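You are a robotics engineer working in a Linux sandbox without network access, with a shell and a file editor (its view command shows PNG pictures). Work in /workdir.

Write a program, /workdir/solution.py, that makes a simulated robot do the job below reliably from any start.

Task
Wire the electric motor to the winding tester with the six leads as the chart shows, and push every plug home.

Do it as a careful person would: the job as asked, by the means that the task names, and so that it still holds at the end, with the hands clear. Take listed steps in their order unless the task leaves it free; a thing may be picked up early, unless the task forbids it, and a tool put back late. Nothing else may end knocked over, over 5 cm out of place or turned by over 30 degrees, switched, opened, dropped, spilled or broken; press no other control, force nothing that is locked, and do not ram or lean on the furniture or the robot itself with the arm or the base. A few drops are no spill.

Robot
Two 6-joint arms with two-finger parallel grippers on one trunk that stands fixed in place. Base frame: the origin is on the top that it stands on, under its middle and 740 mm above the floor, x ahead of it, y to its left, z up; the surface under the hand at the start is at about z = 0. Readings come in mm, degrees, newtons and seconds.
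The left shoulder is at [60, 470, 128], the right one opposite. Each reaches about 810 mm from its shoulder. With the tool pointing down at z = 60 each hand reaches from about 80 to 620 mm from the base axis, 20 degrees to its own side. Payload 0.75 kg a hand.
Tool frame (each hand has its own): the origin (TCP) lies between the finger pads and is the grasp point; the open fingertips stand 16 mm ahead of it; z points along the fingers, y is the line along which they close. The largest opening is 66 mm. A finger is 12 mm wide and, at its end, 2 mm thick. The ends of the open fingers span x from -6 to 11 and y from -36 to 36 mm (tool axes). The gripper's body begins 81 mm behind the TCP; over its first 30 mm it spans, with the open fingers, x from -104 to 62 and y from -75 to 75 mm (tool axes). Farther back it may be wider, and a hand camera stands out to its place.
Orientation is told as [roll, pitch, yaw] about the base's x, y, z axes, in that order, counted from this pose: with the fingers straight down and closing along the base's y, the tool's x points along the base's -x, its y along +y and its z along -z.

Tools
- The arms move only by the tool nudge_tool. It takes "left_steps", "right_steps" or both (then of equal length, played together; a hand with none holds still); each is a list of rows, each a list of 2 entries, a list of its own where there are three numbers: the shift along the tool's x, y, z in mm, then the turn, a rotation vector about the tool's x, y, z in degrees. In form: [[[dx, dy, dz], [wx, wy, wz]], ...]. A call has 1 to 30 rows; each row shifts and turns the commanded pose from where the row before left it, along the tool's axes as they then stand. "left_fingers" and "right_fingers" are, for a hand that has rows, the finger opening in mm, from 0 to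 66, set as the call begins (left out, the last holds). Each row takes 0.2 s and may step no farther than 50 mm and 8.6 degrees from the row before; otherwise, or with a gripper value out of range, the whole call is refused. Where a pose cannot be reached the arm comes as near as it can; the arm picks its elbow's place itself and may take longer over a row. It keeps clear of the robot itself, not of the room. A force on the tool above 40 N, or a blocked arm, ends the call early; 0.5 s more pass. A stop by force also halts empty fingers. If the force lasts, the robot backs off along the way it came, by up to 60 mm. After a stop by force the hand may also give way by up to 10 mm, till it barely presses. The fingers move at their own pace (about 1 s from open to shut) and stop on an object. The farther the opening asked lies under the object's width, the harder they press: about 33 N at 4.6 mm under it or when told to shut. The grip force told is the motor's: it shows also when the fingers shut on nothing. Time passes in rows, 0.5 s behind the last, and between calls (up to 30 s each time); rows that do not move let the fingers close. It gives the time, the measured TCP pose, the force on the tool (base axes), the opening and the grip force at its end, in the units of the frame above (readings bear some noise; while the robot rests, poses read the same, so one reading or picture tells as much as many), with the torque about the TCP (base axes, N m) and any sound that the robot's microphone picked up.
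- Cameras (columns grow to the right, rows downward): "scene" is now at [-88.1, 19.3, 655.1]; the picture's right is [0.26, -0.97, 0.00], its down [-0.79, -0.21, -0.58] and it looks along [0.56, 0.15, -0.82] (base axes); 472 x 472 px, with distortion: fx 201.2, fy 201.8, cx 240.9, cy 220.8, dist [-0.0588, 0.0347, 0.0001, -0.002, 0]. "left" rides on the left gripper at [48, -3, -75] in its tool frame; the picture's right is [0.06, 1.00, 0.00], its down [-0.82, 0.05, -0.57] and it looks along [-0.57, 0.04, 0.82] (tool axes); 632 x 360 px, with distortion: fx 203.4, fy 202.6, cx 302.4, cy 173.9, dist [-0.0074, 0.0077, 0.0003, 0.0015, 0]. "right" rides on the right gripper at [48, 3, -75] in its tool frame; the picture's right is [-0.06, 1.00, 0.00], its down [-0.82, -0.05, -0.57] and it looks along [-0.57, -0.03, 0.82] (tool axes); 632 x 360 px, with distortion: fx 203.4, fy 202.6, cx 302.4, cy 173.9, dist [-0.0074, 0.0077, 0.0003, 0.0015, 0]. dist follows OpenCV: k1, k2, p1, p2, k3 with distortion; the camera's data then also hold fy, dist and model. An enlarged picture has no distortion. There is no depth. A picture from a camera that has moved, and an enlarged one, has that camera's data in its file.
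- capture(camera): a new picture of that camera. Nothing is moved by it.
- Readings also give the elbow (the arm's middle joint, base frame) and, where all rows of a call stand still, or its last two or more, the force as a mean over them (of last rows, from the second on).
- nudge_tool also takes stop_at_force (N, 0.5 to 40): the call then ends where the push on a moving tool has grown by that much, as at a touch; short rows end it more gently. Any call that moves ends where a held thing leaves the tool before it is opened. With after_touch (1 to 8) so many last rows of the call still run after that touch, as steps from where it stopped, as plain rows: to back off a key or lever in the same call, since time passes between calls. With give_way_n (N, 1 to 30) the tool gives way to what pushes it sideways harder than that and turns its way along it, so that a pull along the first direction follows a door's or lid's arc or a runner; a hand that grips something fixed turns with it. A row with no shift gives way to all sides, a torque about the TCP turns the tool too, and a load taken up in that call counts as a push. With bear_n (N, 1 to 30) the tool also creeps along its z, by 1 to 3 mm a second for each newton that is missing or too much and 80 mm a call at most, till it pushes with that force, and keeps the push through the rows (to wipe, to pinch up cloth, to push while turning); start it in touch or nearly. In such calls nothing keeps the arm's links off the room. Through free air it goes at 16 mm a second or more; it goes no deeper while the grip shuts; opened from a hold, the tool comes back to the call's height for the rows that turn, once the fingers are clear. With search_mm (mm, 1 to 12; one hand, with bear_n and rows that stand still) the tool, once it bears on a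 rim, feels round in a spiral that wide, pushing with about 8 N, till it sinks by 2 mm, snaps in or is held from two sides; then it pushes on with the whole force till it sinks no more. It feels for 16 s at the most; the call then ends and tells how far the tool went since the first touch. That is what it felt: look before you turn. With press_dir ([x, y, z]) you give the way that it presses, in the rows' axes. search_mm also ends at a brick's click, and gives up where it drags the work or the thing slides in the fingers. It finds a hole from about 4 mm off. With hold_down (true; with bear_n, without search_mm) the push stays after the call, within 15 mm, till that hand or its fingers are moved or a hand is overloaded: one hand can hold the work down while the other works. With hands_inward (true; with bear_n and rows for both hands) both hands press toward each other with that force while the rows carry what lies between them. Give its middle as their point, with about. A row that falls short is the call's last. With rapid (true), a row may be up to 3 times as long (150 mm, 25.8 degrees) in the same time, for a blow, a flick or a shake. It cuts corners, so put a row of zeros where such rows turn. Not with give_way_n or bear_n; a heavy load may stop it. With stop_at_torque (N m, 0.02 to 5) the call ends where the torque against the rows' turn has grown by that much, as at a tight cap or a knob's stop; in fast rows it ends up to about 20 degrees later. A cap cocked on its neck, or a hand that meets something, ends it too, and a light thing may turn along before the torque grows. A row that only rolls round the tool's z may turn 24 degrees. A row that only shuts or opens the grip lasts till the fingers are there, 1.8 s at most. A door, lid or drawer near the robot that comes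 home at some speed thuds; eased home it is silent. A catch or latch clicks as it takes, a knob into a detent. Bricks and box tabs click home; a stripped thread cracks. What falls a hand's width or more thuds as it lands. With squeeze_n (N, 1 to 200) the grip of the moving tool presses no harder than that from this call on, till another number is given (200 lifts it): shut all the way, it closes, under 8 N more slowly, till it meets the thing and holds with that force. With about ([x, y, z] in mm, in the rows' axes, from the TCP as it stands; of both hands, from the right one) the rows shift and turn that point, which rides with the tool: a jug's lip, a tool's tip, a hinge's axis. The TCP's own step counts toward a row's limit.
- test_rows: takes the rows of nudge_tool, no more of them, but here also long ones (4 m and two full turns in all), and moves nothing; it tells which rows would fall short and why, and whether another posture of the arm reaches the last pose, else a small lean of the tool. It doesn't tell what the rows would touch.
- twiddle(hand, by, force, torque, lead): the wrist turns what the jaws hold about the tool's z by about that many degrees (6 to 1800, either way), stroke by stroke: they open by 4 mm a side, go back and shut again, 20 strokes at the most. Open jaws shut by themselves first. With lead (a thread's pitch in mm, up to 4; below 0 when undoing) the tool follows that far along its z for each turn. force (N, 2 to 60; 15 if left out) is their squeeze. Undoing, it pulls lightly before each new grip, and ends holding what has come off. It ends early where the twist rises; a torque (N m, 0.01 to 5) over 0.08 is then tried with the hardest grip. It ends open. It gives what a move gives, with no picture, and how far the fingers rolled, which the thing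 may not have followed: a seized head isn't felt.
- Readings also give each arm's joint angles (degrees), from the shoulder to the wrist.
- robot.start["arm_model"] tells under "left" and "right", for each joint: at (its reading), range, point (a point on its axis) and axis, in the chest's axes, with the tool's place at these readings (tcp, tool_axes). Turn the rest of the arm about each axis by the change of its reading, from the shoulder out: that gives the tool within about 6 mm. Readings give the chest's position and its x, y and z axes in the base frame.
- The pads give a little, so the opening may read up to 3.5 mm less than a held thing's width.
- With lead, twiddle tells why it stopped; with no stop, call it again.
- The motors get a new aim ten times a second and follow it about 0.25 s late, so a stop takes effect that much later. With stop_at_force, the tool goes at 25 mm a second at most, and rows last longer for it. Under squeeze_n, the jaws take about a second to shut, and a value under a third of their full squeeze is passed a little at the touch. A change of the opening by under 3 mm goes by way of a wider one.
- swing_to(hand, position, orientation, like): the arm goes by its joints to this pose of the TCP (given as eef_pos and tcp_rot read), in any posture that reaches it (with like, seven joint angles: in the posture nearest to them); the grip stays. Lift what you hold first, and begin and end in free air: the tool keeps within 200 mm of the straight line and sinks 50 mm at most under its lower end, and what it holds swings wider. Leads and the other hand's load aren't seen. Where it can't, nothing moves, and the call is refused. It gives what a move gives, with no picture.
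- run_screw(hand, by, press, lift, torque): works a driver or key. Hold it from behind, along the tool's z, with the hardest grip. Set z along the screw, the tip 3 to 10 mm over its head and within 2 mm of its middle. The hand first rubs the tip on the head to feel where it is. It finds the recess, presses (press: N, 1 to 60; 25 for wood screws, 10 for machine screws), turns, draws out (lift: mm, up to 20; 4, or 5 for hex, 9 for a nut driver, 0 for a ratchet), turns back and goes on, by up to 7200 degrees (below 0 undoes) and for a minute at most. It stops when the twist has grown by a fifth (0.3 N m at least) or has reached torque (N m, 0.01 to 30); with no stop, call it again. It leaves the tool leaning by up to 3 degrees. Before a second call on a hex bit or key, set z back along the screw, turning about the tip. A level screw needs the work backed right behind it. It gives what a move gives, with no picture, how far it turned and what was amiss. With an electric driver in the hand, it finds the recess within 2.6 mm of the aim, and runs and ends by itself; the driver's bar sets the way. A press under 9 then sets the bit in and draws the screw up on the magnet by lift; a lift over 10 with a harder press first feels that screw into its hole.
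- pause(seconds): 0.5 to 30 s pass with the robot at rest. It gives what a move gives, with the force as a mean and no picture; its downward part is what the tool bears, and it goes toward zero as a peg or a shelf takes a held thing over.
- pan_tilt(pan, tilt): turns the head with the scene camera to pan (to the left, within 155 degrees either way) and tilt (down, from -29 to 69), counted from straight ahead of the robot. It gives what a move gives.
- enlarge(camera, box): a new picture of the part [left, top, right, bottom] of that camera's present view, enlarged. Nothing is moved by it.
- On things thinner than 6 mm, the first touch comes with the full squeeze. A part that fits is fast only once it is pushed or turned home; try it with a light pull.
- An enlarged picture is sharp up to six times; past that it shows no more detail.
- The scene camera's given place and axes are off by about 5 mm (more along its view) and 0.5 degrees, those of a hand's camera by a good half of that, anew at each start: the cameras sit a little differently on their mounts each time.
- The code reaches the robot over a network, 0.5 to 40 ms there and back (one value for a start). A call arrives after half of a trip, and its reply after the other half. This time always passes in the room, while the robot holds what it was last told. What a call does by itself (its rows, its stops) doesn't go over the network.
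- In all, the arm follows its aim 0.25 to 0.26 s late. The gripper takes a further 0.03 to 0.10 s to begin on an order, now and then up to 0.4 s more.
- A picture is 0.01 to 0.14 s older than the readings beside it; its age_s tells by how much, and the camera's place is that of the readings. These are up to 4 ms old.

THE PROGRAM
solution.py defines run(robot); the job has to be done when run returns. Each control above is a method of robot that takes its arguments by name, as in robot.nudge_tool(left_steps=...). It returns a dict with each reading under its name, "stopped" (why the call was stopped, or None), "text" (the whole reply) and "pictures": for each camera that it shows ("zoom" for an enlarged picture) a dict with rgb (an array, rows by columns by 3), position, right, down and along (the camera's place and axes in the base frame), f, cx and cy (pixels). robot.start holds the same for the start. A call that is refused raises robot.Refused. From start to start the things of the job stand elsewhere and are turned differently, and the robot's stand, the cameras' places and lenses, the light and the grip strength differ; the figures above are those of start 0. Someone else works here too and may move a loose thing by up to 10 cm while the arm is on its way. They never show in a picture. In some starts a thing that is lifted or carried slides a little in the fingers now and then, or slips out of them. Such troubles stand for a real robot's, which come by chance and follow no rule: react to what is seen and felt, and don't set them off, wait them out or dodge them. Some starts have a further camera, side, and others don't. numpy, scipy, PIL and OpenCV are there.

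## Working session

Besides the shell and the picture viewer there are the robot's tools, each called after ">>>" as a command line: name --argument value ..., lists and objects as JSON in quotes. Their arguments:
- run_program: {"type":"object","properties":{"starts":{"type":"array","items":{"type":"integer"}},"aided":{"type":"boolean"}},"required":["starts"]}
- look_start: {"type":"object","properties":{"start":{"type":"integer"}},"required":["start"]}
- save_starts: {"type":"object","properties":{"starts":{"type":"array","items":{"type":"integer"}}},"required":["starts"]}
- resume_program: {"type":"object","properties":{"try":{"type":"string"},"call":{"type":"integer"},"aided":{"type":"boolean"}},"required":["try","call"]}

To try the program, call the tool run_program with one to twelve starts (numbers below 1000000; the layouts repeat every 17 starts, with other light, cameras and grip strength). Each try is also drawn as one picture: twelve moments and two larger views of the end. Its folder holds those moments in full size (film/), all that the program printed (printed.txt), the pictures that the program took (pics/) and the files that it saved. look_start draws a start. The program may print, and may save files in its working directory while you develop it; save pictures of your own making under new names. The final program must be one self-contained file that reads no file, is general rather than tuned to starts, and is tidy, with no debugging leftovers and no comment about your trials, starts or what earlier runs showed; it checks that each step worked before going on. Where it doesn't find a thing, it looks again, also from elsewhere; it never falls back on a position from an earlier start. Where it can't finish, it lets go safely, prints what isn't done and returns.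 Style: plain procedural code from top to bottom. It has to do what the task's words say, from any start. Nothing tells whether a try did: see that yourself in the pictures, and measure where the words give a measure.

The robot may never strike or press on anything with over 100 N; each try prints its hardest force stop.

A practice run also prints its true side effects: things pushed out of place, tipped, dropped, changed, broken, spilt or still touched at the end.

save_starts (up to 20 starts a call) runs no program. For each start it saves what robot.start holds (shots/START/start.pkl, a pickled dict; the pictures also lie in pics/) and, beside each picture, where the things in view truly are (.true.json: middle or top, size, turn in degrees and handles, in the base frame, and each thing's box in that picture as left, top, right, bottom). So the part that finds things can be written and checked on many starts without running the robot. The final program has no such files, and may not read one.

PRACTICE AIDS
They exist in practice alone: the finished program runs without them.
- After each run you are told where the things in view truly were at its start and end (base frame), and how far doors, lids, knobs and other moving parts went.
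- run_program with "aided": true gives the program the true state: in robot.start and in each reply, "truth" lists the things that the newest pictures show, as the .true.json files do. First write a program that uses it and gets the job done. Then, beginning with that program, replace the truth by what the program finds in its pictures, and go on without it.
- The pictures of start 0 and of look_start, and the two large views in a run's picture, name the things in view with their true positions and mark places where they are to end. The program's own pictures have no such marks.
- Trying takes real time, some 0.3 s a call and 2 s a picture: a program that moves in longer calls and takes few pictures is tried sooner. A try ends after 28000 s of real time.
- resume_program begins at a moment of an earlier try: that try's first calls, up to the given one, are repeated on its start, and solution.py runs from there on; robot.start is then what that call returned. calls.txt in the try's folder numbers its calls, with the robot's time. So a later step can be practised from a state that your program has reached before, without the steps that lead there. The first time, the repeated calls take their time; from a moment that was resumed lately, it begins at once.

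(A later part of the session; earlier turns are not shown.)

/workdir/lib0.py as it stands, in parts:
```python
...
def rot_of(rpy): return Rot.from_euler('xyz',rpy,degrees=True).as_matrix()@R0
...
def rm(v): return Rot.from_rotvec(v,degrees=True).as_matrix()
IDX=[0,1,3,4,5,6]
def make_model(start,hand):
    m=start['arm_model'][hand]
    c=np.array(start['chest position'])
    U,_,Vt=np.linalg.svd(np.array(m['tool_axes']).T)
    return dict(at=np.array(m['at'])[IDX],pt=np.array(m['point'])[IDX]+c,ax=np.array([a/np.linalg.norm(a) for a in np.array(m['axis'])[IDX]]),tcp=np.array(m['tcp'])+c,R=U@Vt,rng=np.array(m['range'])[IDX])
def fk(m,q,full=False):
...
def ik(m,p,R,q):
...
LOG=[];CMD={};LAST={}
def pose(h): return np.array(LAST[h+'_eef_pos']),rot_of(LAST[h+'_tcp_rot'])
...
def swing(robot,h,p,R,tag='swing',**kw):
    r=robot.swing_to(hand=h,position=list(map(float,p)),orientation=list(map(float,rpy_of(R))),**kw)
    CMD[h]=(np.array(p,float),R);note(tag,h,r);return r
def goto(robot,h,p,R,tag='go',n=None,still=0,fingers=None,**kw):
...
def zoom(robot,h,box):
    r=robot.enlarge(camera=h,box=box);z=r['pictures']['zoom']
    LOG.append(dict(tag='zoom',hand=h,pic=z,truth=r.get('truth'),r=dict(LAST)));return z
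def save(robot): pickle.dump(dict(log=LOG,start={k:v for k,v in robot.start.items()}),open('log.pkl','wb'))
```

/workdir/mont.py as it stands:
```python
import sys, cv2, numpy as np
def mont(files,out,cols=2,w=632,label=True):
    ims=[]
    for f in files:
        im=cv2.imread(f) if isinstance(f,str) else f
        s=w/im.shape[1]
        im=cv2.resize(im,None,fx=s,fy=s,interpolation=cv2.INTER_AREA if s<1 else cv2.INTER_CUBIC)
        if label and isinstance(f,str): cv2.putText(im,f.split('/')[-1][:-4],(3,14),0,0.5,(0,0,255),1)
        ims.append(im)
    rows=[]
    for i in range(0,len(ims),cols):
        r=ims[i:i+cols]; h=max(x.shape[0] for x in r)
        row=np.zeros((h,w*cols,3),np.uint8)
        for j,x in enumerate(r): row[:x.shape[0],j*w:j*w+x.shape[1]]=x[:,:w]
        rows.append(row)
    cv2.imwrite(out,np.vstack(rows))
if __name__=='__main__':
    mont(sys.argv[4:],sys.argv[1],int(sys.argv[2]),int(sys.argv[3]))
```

```bash
cd /workdir; ls runs/004_start1; cat > an1.py <<'EOF'
from lib0 import *
d=pickle.load(open('runs/004_start1/log.pkl','rb'))
m=make_model(d['start'],'right')
for e in d['log']:
    if e['hand']!='right' or e['tag']=='rand': continue
    r=e['r'];q=np.array(r['right_joint angles'])[IDX]
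    p=np.array(r['right_eef_pos']);R=rot_of(r['right_tcp_rot'])
    qc=ik(m,*e['cmd'],q);qm=ik(m,p,R,q)
    if e['tag']=='randp': print(e['tag'],np.round(q),'dq',qc-qm,'fkerr',np.round(fk(m,q)[0]-p,1),'F',r['right_ft_force'])
    else: print(e['tag'],e['cmd'][0],p,'dq',qc-qm,'F',r['right_ft_force'])
EOF
python3 an1.py
```

```text
calls.txt
film
film.png
log.pkl
pics
printed.txt
solution.py
swing [380. -60. 110.] [376.7 -60.6  86.1] dq [-0.13 -2.63  0.08 -0.48 -0.36  0.12] F [2.9, 7.2, -0.3]
pause [380. -60. 110.] [376.8 -61.1  86. ] dq [-0.1  -2.48 -0.23 -0.41 -0.07  0.08] F [4.2, 6.3, 0.6]
pause [380. -60. 110.] [376.8 -61.1  86.3] dq [-0.1  -2.46 -0.2  -0.42 -0.12  0.09] F [3.2, 5.6, 0.1]
pause [380. -60. 110.] [376.9 -61.2  86.5] dq [-0.09 -2.44 -0.19 -0.42 -0.14  0.12] F [3.1, 6.0, 0.4]
step0 [381. -60. 110.] [376.9 -61.3  86.7] dq [-0.18 -2.31 -0.37 -0.4  -0.12  0.  ] F [0.8, 2.9, -1.2]
step0 [382. -60. 110.] [377.7 -61.8  86.6] dq [-0.19 -2.14 -0.69 -0.31  0.12 -0.18] F [1.3, 2.7, -0.1]
step0 [383. -60. 110.] [378.8 -62.6  86.9] dq [-0.14 -2.03 -0.81 -0.29  0.08 -0.33] F [-0.2, 0.8, -1.6]
step0 [384. -60. 110.] [379.4 -63.2  87.2] dq [-0.14 -1.85 -1.05 -0.29  0.17 -0.26] F [-0.8, 0.5, -2.0]
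step0 [385. -60. 110.] [380.6 -62.   89.1] dq [-0.22 -1.81 -0.78 -0.2   0.09 -0.38] F [-1.4, -1.9, -2.6]
step0 [386. -60. 110.] [381.6 -61.8  90.1] dq [-0.23 -1.63 -0.89 -0.2   0.25 -0.37] F [-0.8, -1.7, -2.5]
step0 [387. -60. 110.] [382.5 -61.1  91.8] dq [-0.27 -1.5  -0.8  -0.22  0.24 -0.34] F [-1.8, -1.7, -2.2]
step0 [388. -60. 110.] [384.5 -61.7  92.6] dq [-0.17 -1.43 -0.78 -0.15  0.23 -0.25] F [-1.5, -2.0, -1.9]
step0 [387. -60. 110.] [384.7 -61.5  93.1] dq [-0.04 -1.52 -0.52 -0.22  0.17 -0.15] F [-0.8, -1.5, -1.2]
step0 [386. -60. 110.] [384.7 -61.5  93.3] dq [ 0.06 -1.62 -0.32 -0.25  0.1  -0.01] F [1.5, 2.8, 0.3]
step0 [385. -60. 110.] [384.7 -61.5  93.3] dq [ 0.16 -1.73 -0.14 -0.28  0.07  0.11] F [2.7, 3.9, 0.0]
step0 [384. -60. 110.] [383.9 -61.5  93. ] dq [ 0.17 -1.79 -0.1  -0.27  0.06  0.02] F [3.3, 4.8, 0.4]
step0 [383. -60. 110.] [382.9 -61.4  92.5] dq [ 0.18 -1.92  0.04 -0.32 -0.08  0.05] F [3.7, 3.8, 0.0]
step0 [382. -60. 110.] [382.  -61.2  91.5] dq [ 0.16 -2.06  0.07 -0.28 -0.04  0.08] F [3.2, 6.2, -0.4]
step0 [381. -60. 110.] [380.7 -60.6  91.9] dq [ 0.11 -2.07  0.16 -0.32 -0.07 -0.02] F [3.9, 3.7, -0.5]
step0 [380. -60. 110.] [380.2 -60.8  91.5] dq [ 0.19 -2.2   0.32 -0.39 -0.21  0.09] F [4.1, 4.3, 0.9]
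step0 [379. -60. 110.] [378.7 -61.5  89.9] dq [ 0.17 -2.26  0.13 -0.36 -0.19 -0.01] F [3.1, 5.6, 1.0]
step0 [378. -60. 110.] [377.7 -62.1  88.8] dq [ 0.23 -2.29 -0.03 -0.41 -0.1   0.11] F [4.4, 5.7, -0.2]
step0 [377. -60. 110.] [376.9 -61.7  88.4] dq [ 0.22 -2.4   0.08 -0.41 -0.09  0.11] F [4.0, 5.0, -0.3]
step0 [376. -60. 110.] [376.1 -61.7  88.2] dq [ 0.23 -2.5   0.19 -0.37 -0.2   0.1 ] F [3.4, 5.3, 0.9]
step0 [380. -60. 110.] [375.9 -62.5  87.1] dq [-0.16 -2.12 -0.64 -0.27 -0.09 -0.34] F [0.2, 0.1, -0.4]
pause [380. -60. 110.] [376.5 -62.6  88.2] dq [-0.08 -1.95 -0.72 -0.28  0.08 -0.24] F [0.5, 1.4, -1.1]
step1 [380. -59. 110.] [376.6 -62.5  88.4] dq [-0.02 -1.79 -0.94 -0.29  0.15 -0.19] F [-0.8, -0.3, -1.8]
step1 [380. -58. 110.] [377.5 -61.1  90.1] dq [ 0.04 -1.66 -0.86 -0.24  0.26 -0.29] F [-0.7, -1.9, -1.5]
step1 [380. -57. 110.] [377.6 -60.8  90.6] dq [ 0.11 -1.46 -1.09 -0.3   0.41 -0.21] F [-1.4, -1.9, -2.2]
step1 [380. -56. 110.] [378.4 -59.3  93.1] dq [ 0.15 -1.27 -0.94 -0.28  0.43 -0.18] F [-1.4, -2.7, -2.4]
step1 [380. -55. 110.] [379.3 -58.1  95.4] dq [ 0.22 -1.05 -0.89 -0.26  0.52 -0.15] F [-1.4, -4.3, -1.7]
step1 [380. -54. 110.] [379.  -57.6  96.3] dq [ 0.22 -0.89 -0.99 -0.27  0.46 -0.13] F [-1.8, -3.9, -1.3]
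step1 [380. -53. 110.] [379.3 -57.   97.3] dq [ 0.27 -0.71 -1.12 -0.23  0.55 -0.09] F [-2.4, -3.1, -1.0]
step1 [380. -52. 110.] [379.6 -55.1 100.9] dq [ 0.24 -0.6  -0.61 -0.28  0.12 -0.11] F [-2.4, -4.2, -2.0]
step1 [380. -53. 110.] [379.6 -55.  101. ] dq [ 0.17 -0.78 -0.28 -0.28 -0.04 -0.13] F [-0.7, -1.2, 0.4]
step1 [380. -54. 110.] [379.6 -55.  100.9] dq [ 0.11 -0.96  0.   -0.29 -0.15 -0.16] F [1.2, 1.5, 1.3]
step1 [380. -55. 110.] [379.1 -55.8  99.5] dq [ 0.04 -1.15  0.05 -0.28 -0.24 -0.16] F [1.1, 2.9, 0.5]
step1 [380. -56. 110.] [378.  -57.2  96.2] dq [-0.01 -1.27 -0.35 -0.33  0.04 -0.15] F [0.7, 3.7, 0.9]
step1 [380. -57. 110.] [378.4 -57.9  95.6] dq [-0.01 -1.46 -0.16 -0.28 -0.05 -0.16] F [1.9, 4.4, 1.2]
step1 [380. -58. 110.] [378.4 -58.   95.5] dq [-0.06 -1.62  0.09 -0.29 -0.15 -0.19] F [2.3, 3.3, 1.6]
step1 [380. -59. 110.] [378.4 -59.5  93.5] dq [-0.03 -1.77 -0.04 -0.27 -0.07 -0.15] F [2.7, 4.7, 0.7]
step1 [380. -60. 110.] [377.8 -60.7  91.5] dq [-0.09 -1.92 -0.18 -0.24 -0.01 -0.2 ] F [2.1, 4.9, 0.6]
step1 [380. -61. 110.] [377.7 -61.6  90.4] dq [-0.09 -2.07 -0.12 -0.28 -0.05 -0.21] F [2.5, 5.4, -0.1]
step1 [380. -62. 110.] [377.5 -62.7  88.8] dq [-0.12 -2.28 -0.08 -0.25 -0.13 -0.29] F [3.3, 6.1, -0.4]
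step1 [380. -63. 110.] [377.4 -63.   88.6] dq [-0.14 -2.42  0.14 -0.36 -0.25 -0.24] F [3.3, 5.8, -0.5]
step1 [380. -64. 110.] [377.  -64.6  86.7] dq [-0.15 -2.52 -0.06 -0.33 -0.16 -0.25] F [4.3, 7.0, -0.9]
step1 [380. -60. 110.] [377.3 -63.7  87.8] dq [ 0.08 -1.83 -1.   -0.32  0.34 -0.21] F [-0.8, -1.7, -2.1]
pause [380. -60. 110.] [378.  -63.2  88.7] dq [ 0.11 -1.85 -0.81 -0.29  0.32 -0.15] F [-0.6, -0.6, -1.8]
step2 [380. -60. 111.] [378. -63.  89.] dq [ 0.1  -1.91 -0.84 -0.28  0.4  -0.19] F [-0.7, -1.6, -1.9]
step2 [380. -60. 112.] [377.8 -63.   90.2] dq [ 0.07 -1.89 -0.83 -0.27  0.34 -0.31] F [-1.6, -1.4, -3.0]
step2 [380. -60. 113.] [377.9 -62.9  90.6] dq [ 0.04 -1.91 -0.93 -0.15  0.49 -0.42] F [-0.3, -0.4, -1.9]
step2 [380. -60. 114.] [378.3 -62.7  92.5] dq [ 0.07 -1.93 -0.73 -0.18  0.32 -0.33] F [-1.3, -1.1, -2.2]
step2 [380. -60. 115.] [378.3 -62.7  92.8] dq [ 0.08 -1.94 -0.85 -0.17  0.48 -0.27] F [0.0, -1.4, -2.2]
step2 [380. -60. 116.] [378.  -62.9  93.4] dq [ 0.07 -1.98 -0.85 -0.22  0.37 -0.26] F [-0.2, -1.5, -3.3]
step2 [380. -60. 117.] [378.6 -62.4  95.5] dq [ 0.09 -1.97 -0.67 -0.19  0.33 -0.21] F [-0.9, -1.9, -2.3]
step2 [380. -60. 118.] [378.6 -62.4  95.8] dq [ 0.09 -1.99 -0.76 -0.18  0.44 -0.25] F [0.3, -0.2, -1.6]
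step2 [380. -60. 117.] [378.6 -62.3  96. ] dq [ 0.08 -1.96 -0.58 -0.2   0.24 -0.18] F [0.6, 0.5, -2.5]
step2 [380. -60. 116.] [378.5 -62.   96.2] dq [ 0.02 -1.91 -0.44 -0.12  0.09 -0.22] F [0.2, 0.8, -0.9]
step2 [380. -60. 115.] [378.5 -62.   96.3] dq [ 0.02 -1.86 -0.31 -0.15 -0.08 -0.16] F [1.8, 2.5, -0.4]
step2 [380. -60. 114.] [378.6 -61.7  96.4] dq [ 0.03 -1.81 -0.18 -0.22 -0.17 -0.06] F [2.7, 3.7, 0.8]
step2 [380. -60. 113.] [378.6 -61.5  96.5] dq [ 0.04 -1.73 -0.09 -0.29 -0.23  0.02] F [1.9, 4.0, 0.4]
step2 [380. -60. 112.] [378.9 -61.3  96.4] dq [ 0.05 -1.67 -0.04 -0.26 -0.2   0.04] F [2.3, 4.9, 1.0]
step2 [380. -60. 111.] [378.6 -61.8  94.9] dq [ 0.07 -1.65 -0.14 -0.31 -0.22  0.16] F [2.2, 4.4, 0.8]
step2 [380. -60. 110.] [378.8 -61.3  94.9] dq [ 0.07 -1.56 -0.11 -0.32 -0.11  0.19] F [2.5, 4.2, 0.8]
step2 [380. -60. 109.] [378.8 -61.3  94.8] dq [ 0.07 -1.52 -0.01 -0.34 -0.25  0.24] F [2.9, 3.5, -0.1]
step2 [380. -60. 108.] [378.6 -61.1  94.8] dq [ 0.05 -1.45  0.06 -0.4  -0.33  0.2 ] F [2.1, 2.3, 0.7]
step2 [380. -60. 107.] [378.5 -61.3  93.5] dq [ 0.06 -1.4  -0.07 -0.4  -0.22  0.28] F [2.1, 4.9, 1.0]
step2 [380. -60. 106.] [378.6 -61.1  93.5] dq [ 0.06 -1.38  0.09 -0.45 -0.36  0.16] F [1.6, 2.4, 0.6]
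step2 [380. -60. 110.] [378.4 -61.5  93.5] dq [ 0.05 -1.55 -0.42 -0.3   0.19 -0.11] F [-0.6, -2.1, -1.1]
pause [380. -60. 110.] [378.6 -61.4  94.2] dq [ 0.06 -1.54 -0.28 -0.32  0.07 -0.04] F [-0.6, -0.6, -1.0]
randp [ 24.  -2. 119.  30.  59.  70.] dq [-0.12 -1.78  0.05  0.18 -0.35 -0.04] fkerr [-0.  -0.   0.3] F [4.2, 2.2, -0.4]
randp [ 47.  -1. 108.  26.  38. -25.] dq [ 0.05 -0.04 -0.82  0.23 -0.17 -0.39] fkerr [ 0.4 -0.4 -0.1] F [-2.5, -3.3, 0.0]
randp [ 19.  -8. 104.   6.  73.  56.] dq [-0.17 -1.73 -0.58 -0.11  0.08  0.43] fkerr [ 0.2 -0.3  0.1] F [0.7, -0.3, -1.6]
randp [ 50.  -5. 117.   6.  62.  92.] dq [ 0.22 -0.04  0.   -0.06 -0.31  0.33] fkerr [-0.4  0.  -0.2] F [0.2, -1.2, 1.0]
randp [ 40.   9.  74.   6. 105. -16.] dq [-0.04 -0.23 -0.72 -0.11  0.34 -0.16] fkerr [ 0.2  0.1 -0.1] F [-3.4, -2.4, -3.1]
randp [ 43.  -1. 112.  -5.  53.  19.] dq [ 0.12 -1.96  0.22 -0.29 -0.68  0.44] fkerr [ 0.  -0.1  0.1] F [3.4, 3.0, -0.3]
randp [ 67.  26.  51. -17.  98.  80.] dq [ 0.19 -0.11 -1.06 -0.25  0.57  0.14] fkerr [-0.2  0.1 -0.4] F [-1.7, -5.3, -2.9]
randp [ 48.   5.  97. -11.  84.   2.] dq [-0.34 -2.01 -0.07  0.21 -0.19 -0.46] fkerr [-0.2 -0.5 -0.1] F [2.5, 3.5, 0.7]
randp [ 85.  14.  81. -38.  88. 113.] dq [ 0.21 -0.29 -0.4  -0.66 -0.02  0.32] fkerr [ 0.2 -0.2 -0.6] F [0.2, -4.5, -2.3]
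randp [ 54. -34. 138. -28.  50.  36.] dq [-0.13 -1.17 -0.03 -0.21 -0.29 -0.36] fkerr [-0.1 -0.3  0.1] F [1.3, 3.3, 1.6]
randp [ 42.  -2. 112.  -3.  80.  32.] dq [-0.11  0.08 -0.71 -0.    0.41 -0.26] fkerr [-0.1 -0.1 -0.3] F [-1.9, -2.6, -1.0]
randp [ 59.  17.  83.  24.  70. 101.] dq [ 0.2  -0.26 -0.62  0.18 -0.37  0.17] fkerr [ 0.1 -0.1 -0.2] F [-1.8, -5.0, -0.4]
randp [ 52.  41.  41.  30. 107.  69.] dq [-0.13 -0.51 -0.46  0.21  0.13 -0.07] fkerr [-0.4  0.  -0. ] F [-2.9, -2.5, -1.3]
randp [ 35.  30.  52.  10. 111.  38.] dq [-0.22 -2.53  0.1  -0.    0.12 -0.3 ] fkerr [-0.4 -0.2 -0. ] F [3.9, 3.0, 0.2]
randp [ 64.  29.  55. -13. 111.   7.] dq [ 0.16 -1.63 -0.29 -0.18  0.25 -0.03] fkerr [-0.  -0.1  0. ] F [0.5, 1.3, -0.4]
randp [ 75.  16.  73. -15.  76.  38.] dq [ 0.04 -2.37 -0.02  0.   -0.39  0.07] fkerr [ 0.4 -0.2  0. ] F [2.1, 5.8, 0.7]
randp [ 83.  22.  73. -32. 108. 132.] dq [ 0.17 -0.36 -0.16 -0.38  0.26  0.28] fkerr [ 0.  -0.2 -0.1] F [-0.1, -2.1, 0.1]
randp [ 61.  12.  81. -37.  90. 109.] dq [-0.09 -2.16  0.09 -0.52 -0.3  -0.16] fkerr [-0.  -0.1  0.1] F [2.4, 5.9, 0.8]
randp [ 65.  -5.  96. -24.  87.  61.] dq [ 0.11 -1.85  0.1  -0.04 -0.4  -0.4 ] fkerr [-0.1 -0.2 -0.3] F [1.6, 3.8, 1.6]
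randp [ 30.   6. 100.   1.  71.  55.] dq [-0.12 -0.28 -0.04  0.06 -0.31 -0.16] fkerr [ 0.1 -0.2 -0.1] F [-2.4, -0.5, 0.1]
randp [40. 13. 88. 12. 73. 48.] dq [ 0.2  -0.21 -0.65  0.06  0.12 -0.09] fkerr [ 0.2 -0.3 -0.4] F [-4.1, -3.8, -1.1]
randp [ 35.  -4. 108.   2.  45.  18.] dq [-0.15 -1.9   0.04  0.   -0.5  -0.23] fkerr [ 0.2 -0.2 -0. ] F [3.4, 2.5, 1.2]
randp [ 61.  46.  41.   4. 112.  22.] dq [ 0.15 -0.12 -1.17  0.04  0.63  0.26] fkerr [-0.3  0.   0. ] F [-3.8, -7.6, -1.5]
randp [ 60.  -0. 112.  -0.  83.  41.] dq [ 0.2  -1.72 -0.07 -0.29 -0.04  0.47] fkerr [-0.  0. -0.] F [0.7, 3.8, 0.4]
randp [ 31.   7.  80. -10.  97.  82.] dq [-0.2  -0.06 -0.83 -0.22  0.31  0.4 ] fkerr [ 0.1 -0.6  0. ] F [-5.1, -1.9, -2.0]
randp [ 41.   3. 105.   1.  47. -17.] dq [ 0.13 -2.19  0.21  0.24 -0.55 -0.52] fkerr [ 0.  -0.5 -0. ] F [3.1, 2.3, 0.2]
randp [ 30.  -6. 122.   7.  38.   3.] dq [ 0.08 -1.69 -0.01 -0.48 -0.48  0.78] fkerr [-0.2 -0.3 -0.5] F [4.1, 3.3, -0.4]
randp [ 66.  38.  41. -10. 110.  54.] dq [ 0.17 -0.49 -0.5  -0.39  0.2   0.14] fkerr [-0.1 -0.2  0.7] F [-2.6, -6.7, -2.1]
randp [ 38.   3.  86. -11. 114.  24.] dq [-0.17 -1.71 -0.25 -0.21  0.39 -0.17] fkerr [-0.2 -0.1  0.4] F [3.8, 3.1, 0.6]
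randp [ 53.  20.  81. -27.  75.  95.] dq [ 0.18 -0.18 -0.63 -0.37 -0.03  0.13] fkerr [ 0.3 -0.1 -0.1] F [-1.9, -2.4, 1.6]
randp [46. 14. 71. 12. 96. 98.] dq [-0.12 -2.22 -0.74 -0.03  0.29  0.13] fkerr [ 0.2  0.  -0.2] F [0.8, 0.5, -1.9]
randp [ 68.  -3. 118. -21.  71.  50.] dq [ 0.16 -1.76  0.14 -0.41 -0.43  0.04] fkerr [-0.1 -0.  -0.1] F [1.4, 4.2, -0.1]
randp [ 34.  -3.  99.  19.  57. -10.] dq [-0.07 -1.75 -0.68 -0.1  -0.41  0.1 ] fkerr [ 0.2 -0.1 -0.2] F [0.3, 1.0, -0.9]
randp [ 61. -43. 128. -20.  76.  47.] dq [ 0.36 -0.77 -0.08 -0.54  0.18  0.26] fkerr [-0.1 -0.2 -0.2] F [1.2, 1.1, 1.5]
randp [ 34.  10.  82.  10. 101.  39.] dq [-0.16  0.01 -0.88  0.23  0.4  -0.01] fkerr [-0.  -0.4 -0.1] F [-4.4, -2.4, -2.2]
randp [ 58.  20.  83.  10. 104.  21.] dq [ 0.13 -0.21 -0.14  0.05  0.34 -0.15] fkerr [ 0.1 -0.1 -0.3] F [-0.7, -1.1, 0.9]
```

```bash
cd /workdir
cat > an2.py <<'EOF'
from lib0 import *
d=pickle.load(open('runs/004_start1/log.pkl','rb'))
m=make_model(d['start'],'right')
D=[];T=[];Q=[];G=[]
for e in d['log']:
    if e['hand']!='right' or e['tag']=='rand': continue
    r=e['r'];q=np.array(r['right_joint angles'])[IDX]
    p=np.array(r['right_eef_pos']);R=rot_of(r['right_tcp_rot'])
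    qc=ik(m,*e['cmd'],q);qm=ik(m,p,R,q)
    _,_,J,P,A=fk(m,qm,True)
    tau=np.cross(A,p-P)@np.array(r['right_ft_force'])/1000+A@np.array(r['right_ft_torque'])
    if e['tag']=='randp':
        D.append(qc-qm);T.append(tau);Q.append(qm)
        g=np.array([0,0,-1.])
        G.append([[A[j]@np.cross(X-P[j],g)/1000 for X in (P[2],P[4],p)] for j in range(6)])
D=np.array(D);T=np.array(T);G=np.array(G)
for j in range(6):
    X=np.c_[T[:,j],G[:,j],np.ones(len(T))]
    c=np.linalg.lstsq(X,D[:,j],rcond=1e-4)[0]
    print(j,'deg/Nm',c,'kp',-57.3/c[0],'res',np.std(D[:,j]-X@c),'tau range',T[:,j].min(),T[:,j].max())
print(m)
EOF
python3 an2.py
cat > e2.py <<'EOF'
def run(robot):
    LAST.update(robot.start)
    for h in('left','right'): CMD[h]=pose(h)
    swing(robot,'left',[250,420,300],rot_of([0,0,0]))
    swing(robot,'right',[250,-420,300],rot_of([0,0,0]))
    robot.capture(camera='scene')
    zoom(robot,'scene',[145,135,225,215])
    zoom(robot,'scene',[220,135,300,215])
    # tester, frontal
    swing(robot,'right',[350,-70,110],rot_of([0,-15,0]))
    zoom(robot,'right',[0,0,632,360]); zoom(robot,'right',[150,60,470,240])
    swing(robot,'right',[380,-70,130],rot_of([0,-35,0]))
    zoom(robot,'right',[0,0,632,360]); zoom(robot,'right',[150,0,470,180])
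    goto(robot,'right',np.array([420,-70,85.]),rot_of([0,-25,0]))
    zoom(robot,'right',[0,0,632,360]); zoom(robot,'right',[250,150,355,210])
    goto(robot,'right',np.array([350,-70,150.]),rot_of([0,-25,0]))
    # plug from above
    swing(robot,'right',[261,-253,100],rm([0,0,-93])@rot_of([0,-25,0]))
    zoom(robot,'right',[0,0,632,360])
    swing(robot,'right',[261,-290,70],rm([0,0,-93])@rot_of([0,20,0]))
    zoom(robot,'right',[0,0,632,360]); zoom(robot,'right',[200,80,410,200])
    swing(robot,'right',[250,-420,300],rot_of([0,0,0]))
    swing(robot,'left',[510,170,240],rot_of([0,10,0]))
    zoom(robot,'left',[0,0,632,360]); zoom(robot,'left',[160,40,440,200])
    r=goto(robot,'left',np.array([540,170,240.]),rot_of([0,10,0]),fingers=0,still=4)
    zoom(robot,'left',[0,0,632,360])
    save(robot)
EOF
cat lib0.py e2.py > solution.py
```

```text
0 deg/Nm [-0.19  0.    0.    0.    0.03] kp 302.33056220987936 res 0.15618410281350126 tau range -0.70349 0.9904100000000001
1 deg/Nm [-0.77 -6.38  9.72 -1.32 -3.58] kp 74.12307820499828 res 0.8145024019707147 tau range -0.8182213178159935 0.7600462418603658
2 deg/Nm [-0.29 -0.   -5.4  -0.47  1.4 ] kp 197.98742246927418 res 0.1926220196056159 tau range -1.3965305996778548 1.6949791590669747
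3 deg/Nm [-0.32  0.    0.   -3.02 -0.08] kp 178.28298267263847 res 0.16465320166956365 tau range -0.30190226782672314 0.3282860844058248
4 deg/Nm [ 0.17 -5.   -0.   -3.82 -1.4 ] kp -333.6081484524729 res 0.2051328964400567 tau range -1.1258527998318766 1.3865374912663146
5 deg/Nm [-2.99  0.17 -0.    0.    0.05] kp 19.145055878475446 res 0.28867070408007695 tau range -0.0388059896848609 0.05821192838882604
{'at': array([ 62.21,  33.85,  32.59,   0.19, 114.31,  62.06]), 'pt': array([[  60. , -470.1,   80. ],
       [  60. , -470.1,  128. ],
       [ 161. , -278.5,  344. ],
       [ 246.5, -116.3,  423.9],
       [ 289.2,  -35.2,  463.9],
       [ 288.3,  -36.3,  359.1]]), 'ax': array([[ 0.  ,  0.  ,  1.  ],
       [-0.88,  0.47,  0.  ],
       [-0.88,  0.47,  0.  ],
       [ 0.43,  0.81,  0.4 ],
       [-0.89,  0.47,  0.  ],
       [-0.01, -0.01, -1.  ]]), 'tcp': array([287.5, -37.3, 264.1]), 'R': array([[-1.  , -0.  , -0.01],
       [-0.  ,  1.  , -0.01],
       [ 0.01, -0.01, -1.  ]]), 'rng': array([[-175.,  175.],
       [-104.,   70.],
       [   2.,  178.],
       [-175.,  175.],
       [-105.,  126.],
       [-175.,  175.]])}
```

>>> run_program --starts '[1]'

```text
start 1: the program crashed; ended at 14 s after 22 calls; force stops 0; side effects: none; picture: runs/005_start1/film.png
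truly, at the start (base frame, mm): grey lead middle [163.0, -51.0, 2.0]; grey plug middle [202.0, 228.0, 6.0], turned 171.0 degrees; grey plug middle [123.0, -329.0, 6.0], turned 171.0 degrees; red lead middle [217.0, 44.0, 2.0]; red plug middle [250.0, 323.0, 6.0], turned 172.0 degrees; red plug middle [185.0, -235.0, 6.0], turned 172.0 degrees; brown lead middle [270.0, 28.0, 2.0]; brown plug middle [282.0, 308.0, 6.0], turned 177.0 degrees; brown plug middle [261.0, -253.0, 6.0], turned 177.0 degrees; blue lead middle [315.0, -16.0, 2.0]; blue plug middle [319.0, 265.0, 6.0], turned 178.0 degrees; blue plug middle [316.0, -298.0, 6.0], turned 179.0 degrees; black lead middle [401.0, -29.0, 2.0]; black plug middle [402.0, 252.0, 6.0], turned 179.0 degrees; black plug middle [400.0, -310.0, 6.0], turned 179.0 degrees; yellow lead middle [337.0, 61.0, 2.0]
truly, at the end (base frame, mm): grey lead middle [163.0, -51.0, 2.0]; grey plug middle [202.0, 228.0, 6.0], turned 171.0 degrees; grey plug middle [123.0, -329.0, 6.0], turned 171.0 degrees; red lead middle [217.0, 44.0, 2.0]; red plug middle [250.0, 323.0, 6.0], turned 172.0 degrees; red plug middle [185.0, -235.0, 6.0], turned 172.0 degrees; brown lead middle [270.0, 28.0, 2.0]; brown plug middle [282.0, 308.0, 6.0], turned 177.0 degrees; brown plug middle [261.0, -253.0, 6.0], turned 177.0 degrees; blue lead middle [315.0, -16.0, 2.0]; blue plug middle [319.0, 265.0, 6.0], turned 178.0 degrees; blue plug middle [316.0, -298.0, 6.0], turned 179.0 degrees; black lead middle [401.0, -29.0, 2.0]; black plug middle [402.0, 252.0, 6.0], turned 179.0 degrees; black plug middle [400.0, -310.0, 6.0], turned 179.0 degrees; yellow lead middle [337.0, 61.0, 2.0]
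Traceback (most recent call last):
  File "solution.py", line 81, in run
    swing(robot,'left',[510,170,240],rot_of([0,10,0]))
    ~~~~~^^^^^^^^^^^^^^^^^^^^^^^^^^^^^^^^^^^^^^^^^^^^^
  File "solution.py", line 43, in swing
    r=robot.swing_to(hand=h,position=list(map(float,p)),orientation=list(map(float,rpy_of(R))),**kw)
Refused: it found no way there; nothing moved
```

```bash
cd /workdir; ls runs/005_start1/pics/*zoom.png; python3 mont.py v/a.png 3 600 runs/005_start1/pics/*zoom.png
```

```text
runs/005_start1/pics/004_zoom.png
runs/005_start1/pics/005_zoom.png
runs/005_start1/pics/007_zoom.png
runs/005_start1/pics/008_zoom.png
runs/005_start1/pics/010_zoom.png
runs/005_start1/pics/011_zoom.png
runs/005_start1/pics/013_zoom.png
runs/005_start1/pics/014_zoom.png
runs/005_start1/pics/018_zoom.png
runs/005_start1/pics/020_zoom.png
runs/005_start1/pics/021_zoom.png
```

View /workdir/v/a.png

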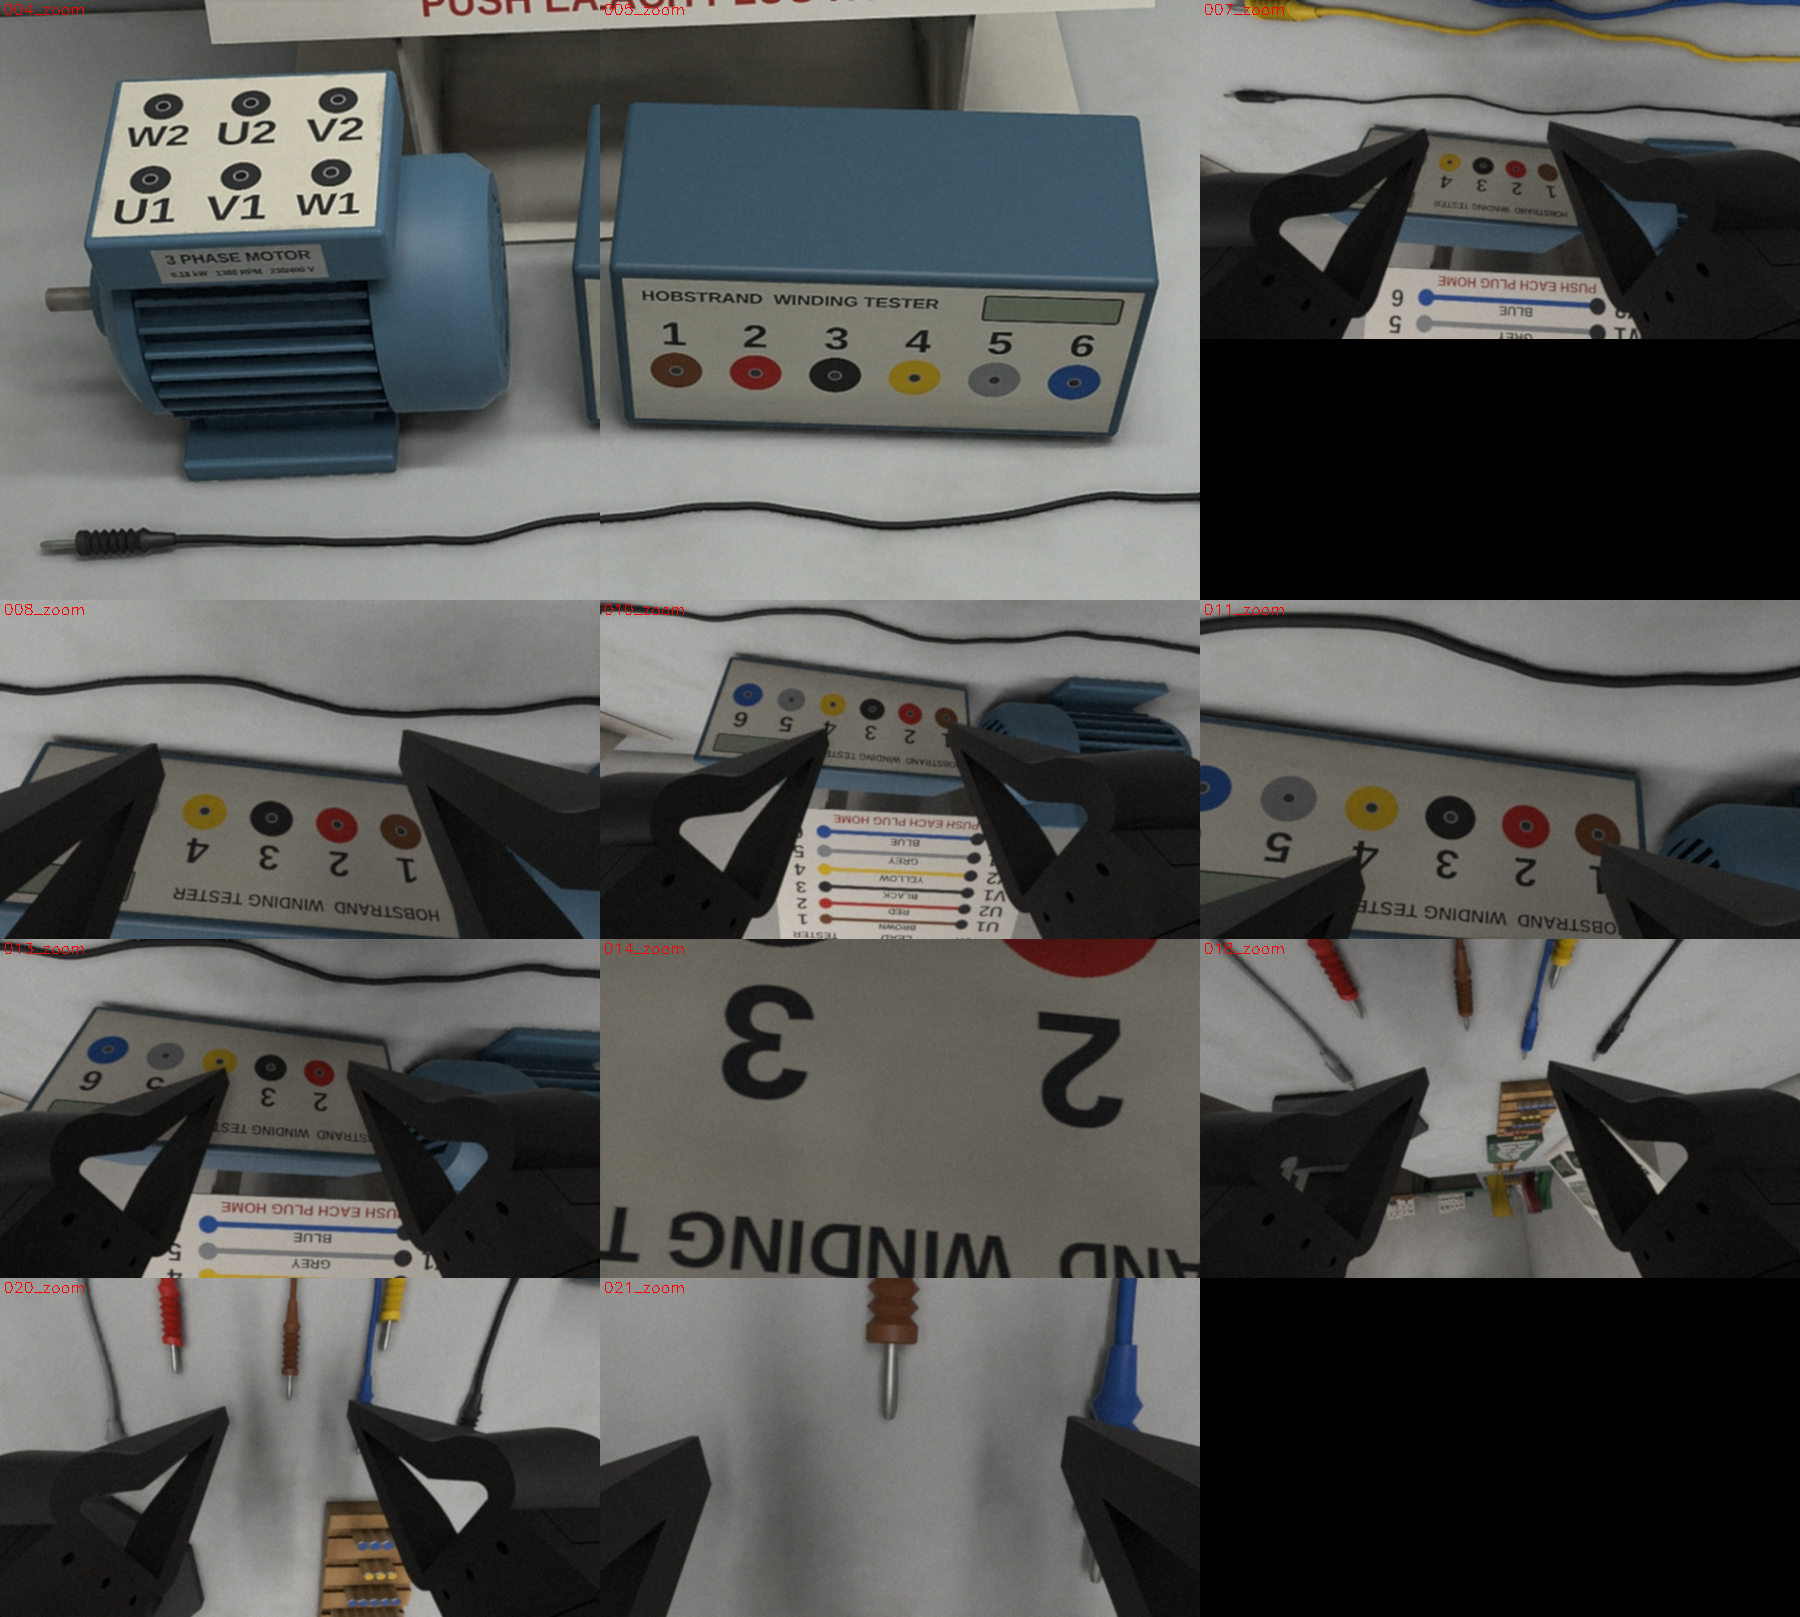

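```bash
cd /workdir; cat > an3.py <<'EOF'
from lib0 import *
import json
def cam(f):
    c=json.load(open(f+'.json'));c['im']=cv2.imread(f+'.png');return c
def ray(c,u,v): return np.array(c['right'])*(u-c['cx'])/c['f']+np.array(c['down'])*(v-c['cy'])/c['f']+np.array(c['along'])
def onz(c,u,v,z):
    r=ray(c,u,v);p=np.array(c['position']);return p+r*(z-p[2])/r[2]
c=cam('runs/005_start1/pics/004_zoom');s=c['im'].shape[1]/600;print(c['f'],s)
P=[onz(c,u*s,v*s,146) for u,v in[(163,105),(250,102),(337,99),(150,179),(240,175),(331,172),(121,82),(387,73),(381,229),(92,237)]]
print(np.array(P));print([np.linalg.norm(P[a]-P[b]) for a,b in[(0,2),(3,5),(0,3),(2,5),(6,7),(9,8),(6,9),(7,8)]])
print('plug',onz(c,41*s,547*s,6),onz(c,77*s,544*s,6),onz(c,175*s,540*s,6))
c2=cam('runs/005_start1/pics/005_zoom')
a=onz(c2,(630-600)*s,424*s,0);b=onz(c2,(1116-600)*s,437*s,0);print(a,b,np.linalg.norm(a-b))
n=np.cross(b-a,[0,0,1]);p=np.array(c2['position'])
for u,v in[(676,370),(755,372),(835,375),(914,377),(994,380),(1074,382),(621,277),(1146,290),(1109,432),(635,418),(612,266),(1157,282)]:
    r=ray(c2,(u-600)*s,v*s);print(p+r*((a-p)@n)/(r@n))
# rectify
def rect(c,o,ex,ey,W,H,k):
    X,Y=np.meshgrid(np.arange(W*k)/k,np.arange(H*k)/k)
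    Pw=o+X[...,None]*ex+Y[...,None]*ey-np.array(c['position'])
    z=Pw@np.array(c['along'])
    return cv2.remap(c['im'],(Pw@np.array(c['right'])/z*c['f']+c['cx']).astype('f'),(Pw@np.array(c['down'])/z*c['f']+c['cy']).astype('f'),cv2.INTER_CUBIC)
ex=(P[2]-P[0]);ex/=np.linalg.norm(ex);ey=np.cross([0,0,-1],ex)
i1=rect(c,np.mean(P[:6],0)-70*ex-50*ey,ex,ey,220,110,5)
ex=(b-a)/np.linalg.norm(b-a)
i2=rect(c2,(a+b)/2-110*ex+[0,0,110],ex,np.array([0,0,-1.]),220,115,5)
cv2.imwrite('v/a.png',np.vstack([i1,i2]))
EOF
python3 an3.py
```

```text
1339.4 0.7866666666666666
[[519.32 204.42 146.  ]
 [519.11 166.59 146.  ]
 [518.9  128.66 146.  ]
 [473.09 204.53 146.  ]
 [473.36 166.74 146.  ]
 [473.   128.35 146.  ]
 [535.49 224.71 146.  ]
 [534.79 107.55 146.  ]
 [437.91 105.53 146.  ]
 [440.06 224.3  146.  ]]
[np.float64(75.76204608366973), np.float64(76.17780530942183), np.float64(46.22582922030656), np.float64(45.895612955009256), np.float64(117.1585275942548), np.float64(118.78205670439844), np.float64(95.43121643219017), np.float64(96.89977462663029)]
plug [386.21 283.45   6.  ] [386.99 267.02   6.  ] [386.7  221.82   6.  ]
[449.85  27.03   0.  ] [ 428.25 -209.32    0.  ] 237.3331742730222
[447.65   2.96  40.57]
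[444.28 -34.    40.62]
[440.86 -71.4   39.98]
[ 437.49 -108.26   40.03]
[ 434.08 -145.59   39.39]
[ 430.68 -182.81   39.46]
[449.64  24.71 100.99]
[ 428.7  -204.42  101.12]
[ 428.62 -205.29    3.66]
[449.61  24.31   4.68]
[449.96  28.19 107.6 ]
[ 428.36 -208.2   106.18]
```

View /workdir/v/a.png

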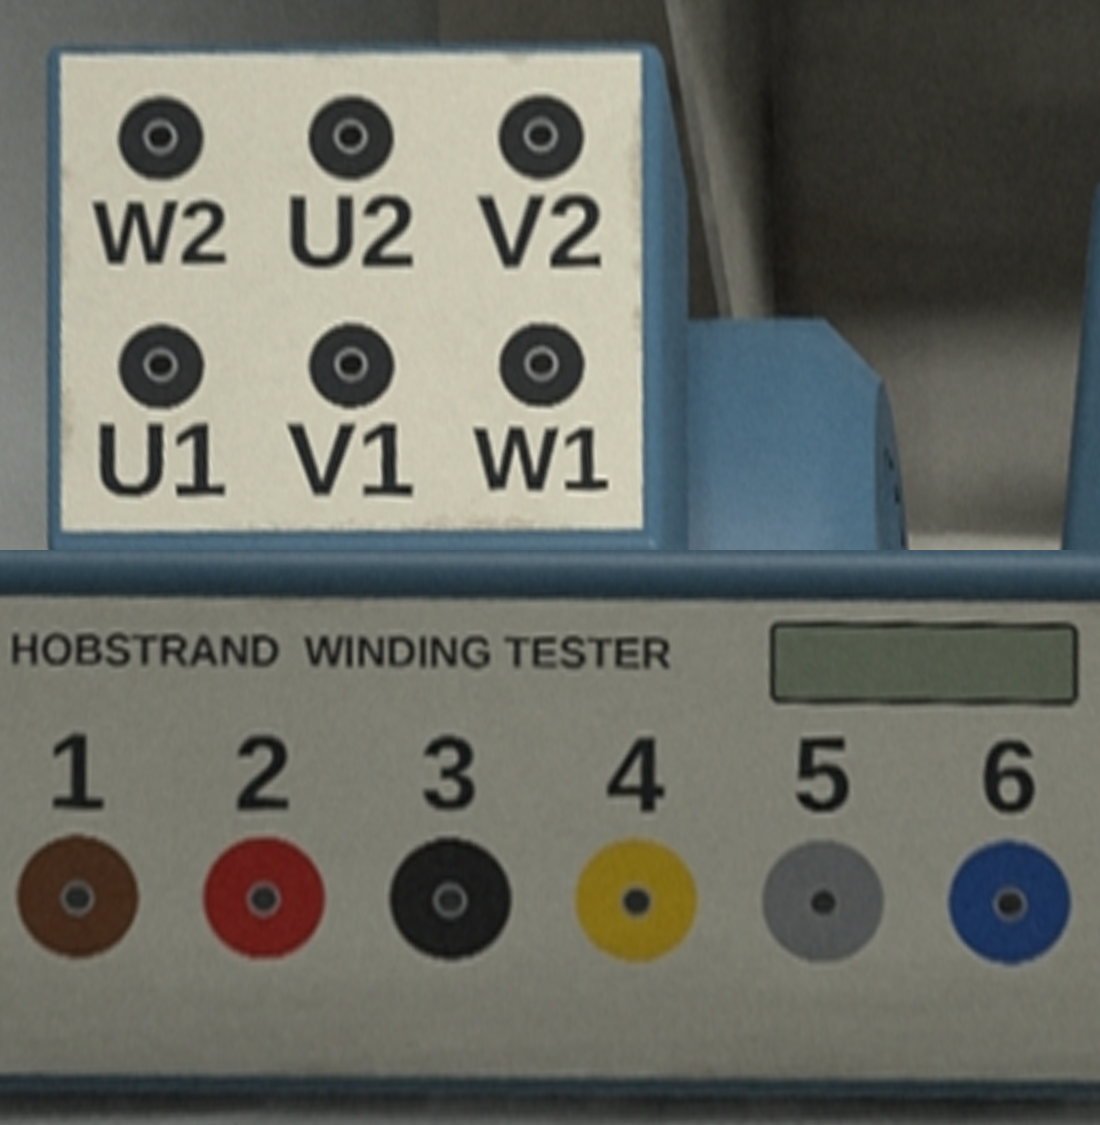

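```bash
cd /workdir
cat >> lib0.py <<'EOF'
M={};BAND={h:np.array([[-.17,-2.0,-.75,-.3,-.35,-.35],[.17,-.25,0.,.2,.35,.35]]) for h in('left','right')}
def init(robot):
    LAST.update(robot.start)
    for h in('left','right'): CMD[h]=pose(h);M[h]=make_model(robot.start,h)
def qnow(h): return ik(M[h],*pose(h),np.array(LAST[h+'_joint angles'])[IDX])
def move(robot,h,p,R,tag='mv',**kw):
    q0=qnow(h);qt=ik(M[h],np.array(p,float),R,q0);d=qt-q0
    b=BAND[h];off=np.where(d>0,b[1],b[0]);off=np.where(np.abs(d)<0.03,b.mean(0),off)
    r=goto(robot,h,*fk(M[h],qt+off),tag=tag,**kw)
    if not r['stopped']:
        q1=qnow(h);o=qt+off-q1
        for j in range(6):
            if (q1[j]-q0[j])*np.sign(d[j])>0.15:
                s=int(d[j]>0);ch=o[j]-b[s,j];b[s,j]+=0.7*ch;b[1-s,j]+=0.2*ch
    LOG[-1]['target']=(np.array(p,float),R)
    return r
def st(tag,h,r=None):
    print(tag,LAST[h+'_eef_pos'],LAST[h+'_tcp_rot'],'F',LAST[h+'_ft_force'],'w',LAST[h+'_grip_width'],LAST[h+'_gripper_force'],'stop',LAST['stopped'])
def tr(name,near):
    c=[t for t in LAST.get('truth',[]) if t['name']==name]
    c.sort(key=lambda t:np.linalg.norm(np.array(t['centre'])-near))
    return {k:c[0][k] for k in('centre','yaw','tilt')} if c else None
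EOF
cat > e3.py <<'EOF'
def run(robot):
    init(robot);h='right'
    swing(robot,'left',[250,420,300],rot_of([0,0,0]))
    rng=np.random.default_rng(0)
    p0=np.array([400,-60,90.]);R=rot_of([0,-22,0])
    swing(robot,h,p0+[0,0,20],R)
    for k in range(12):
        p=p0+rng.normal(size=3)*(6 if k<6 else 2);E=[]
        for i in range(3):
            move(robot,h,p,R,still=1);E.append(pose(h)[0]-p)
        print(np.round(np.concatenate(E),1))
    print(BAND[h])
    R=rm([0,0,-93])@rot_of([0,-22,0])
    swing(robot,h,[261,-240,90],R)
    move(robot,h,[261,-245,50],R,fingers=30);st('a',h)
    move(robot,h,[261,-247,35],R);st('b',h)
    zoom(robot,h,[150,40,470,220])
    r=move(robot,h,[261,-247,8],R,stop_at_force=6);st('c',h);print(r['text'][-400:])
    zoom(robot,h,[150,40,470,220])
    zoom(robot,'scene',[270,190,350,270])
    r=goto(robot,h,*CMD[h],fingers=0,still=4);st('d',h)
    zoom(robot,h,[150,40,470,220])
    r=goto(robot,h,CMD[h][0]+[0,0,60],CMD[h][1]);st('e',h)
    zoom(robot,h,[0,0,632,360])
    zoom(robot,h,[230,120,390,210]);print(tr('brown plug',[261,-253,60]))
    zoom(robot,'scene',[270,180,350,260])
    save(robot)
EOF
cat lib0.py e3.py > solution.py
```

```text
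(no output)
```

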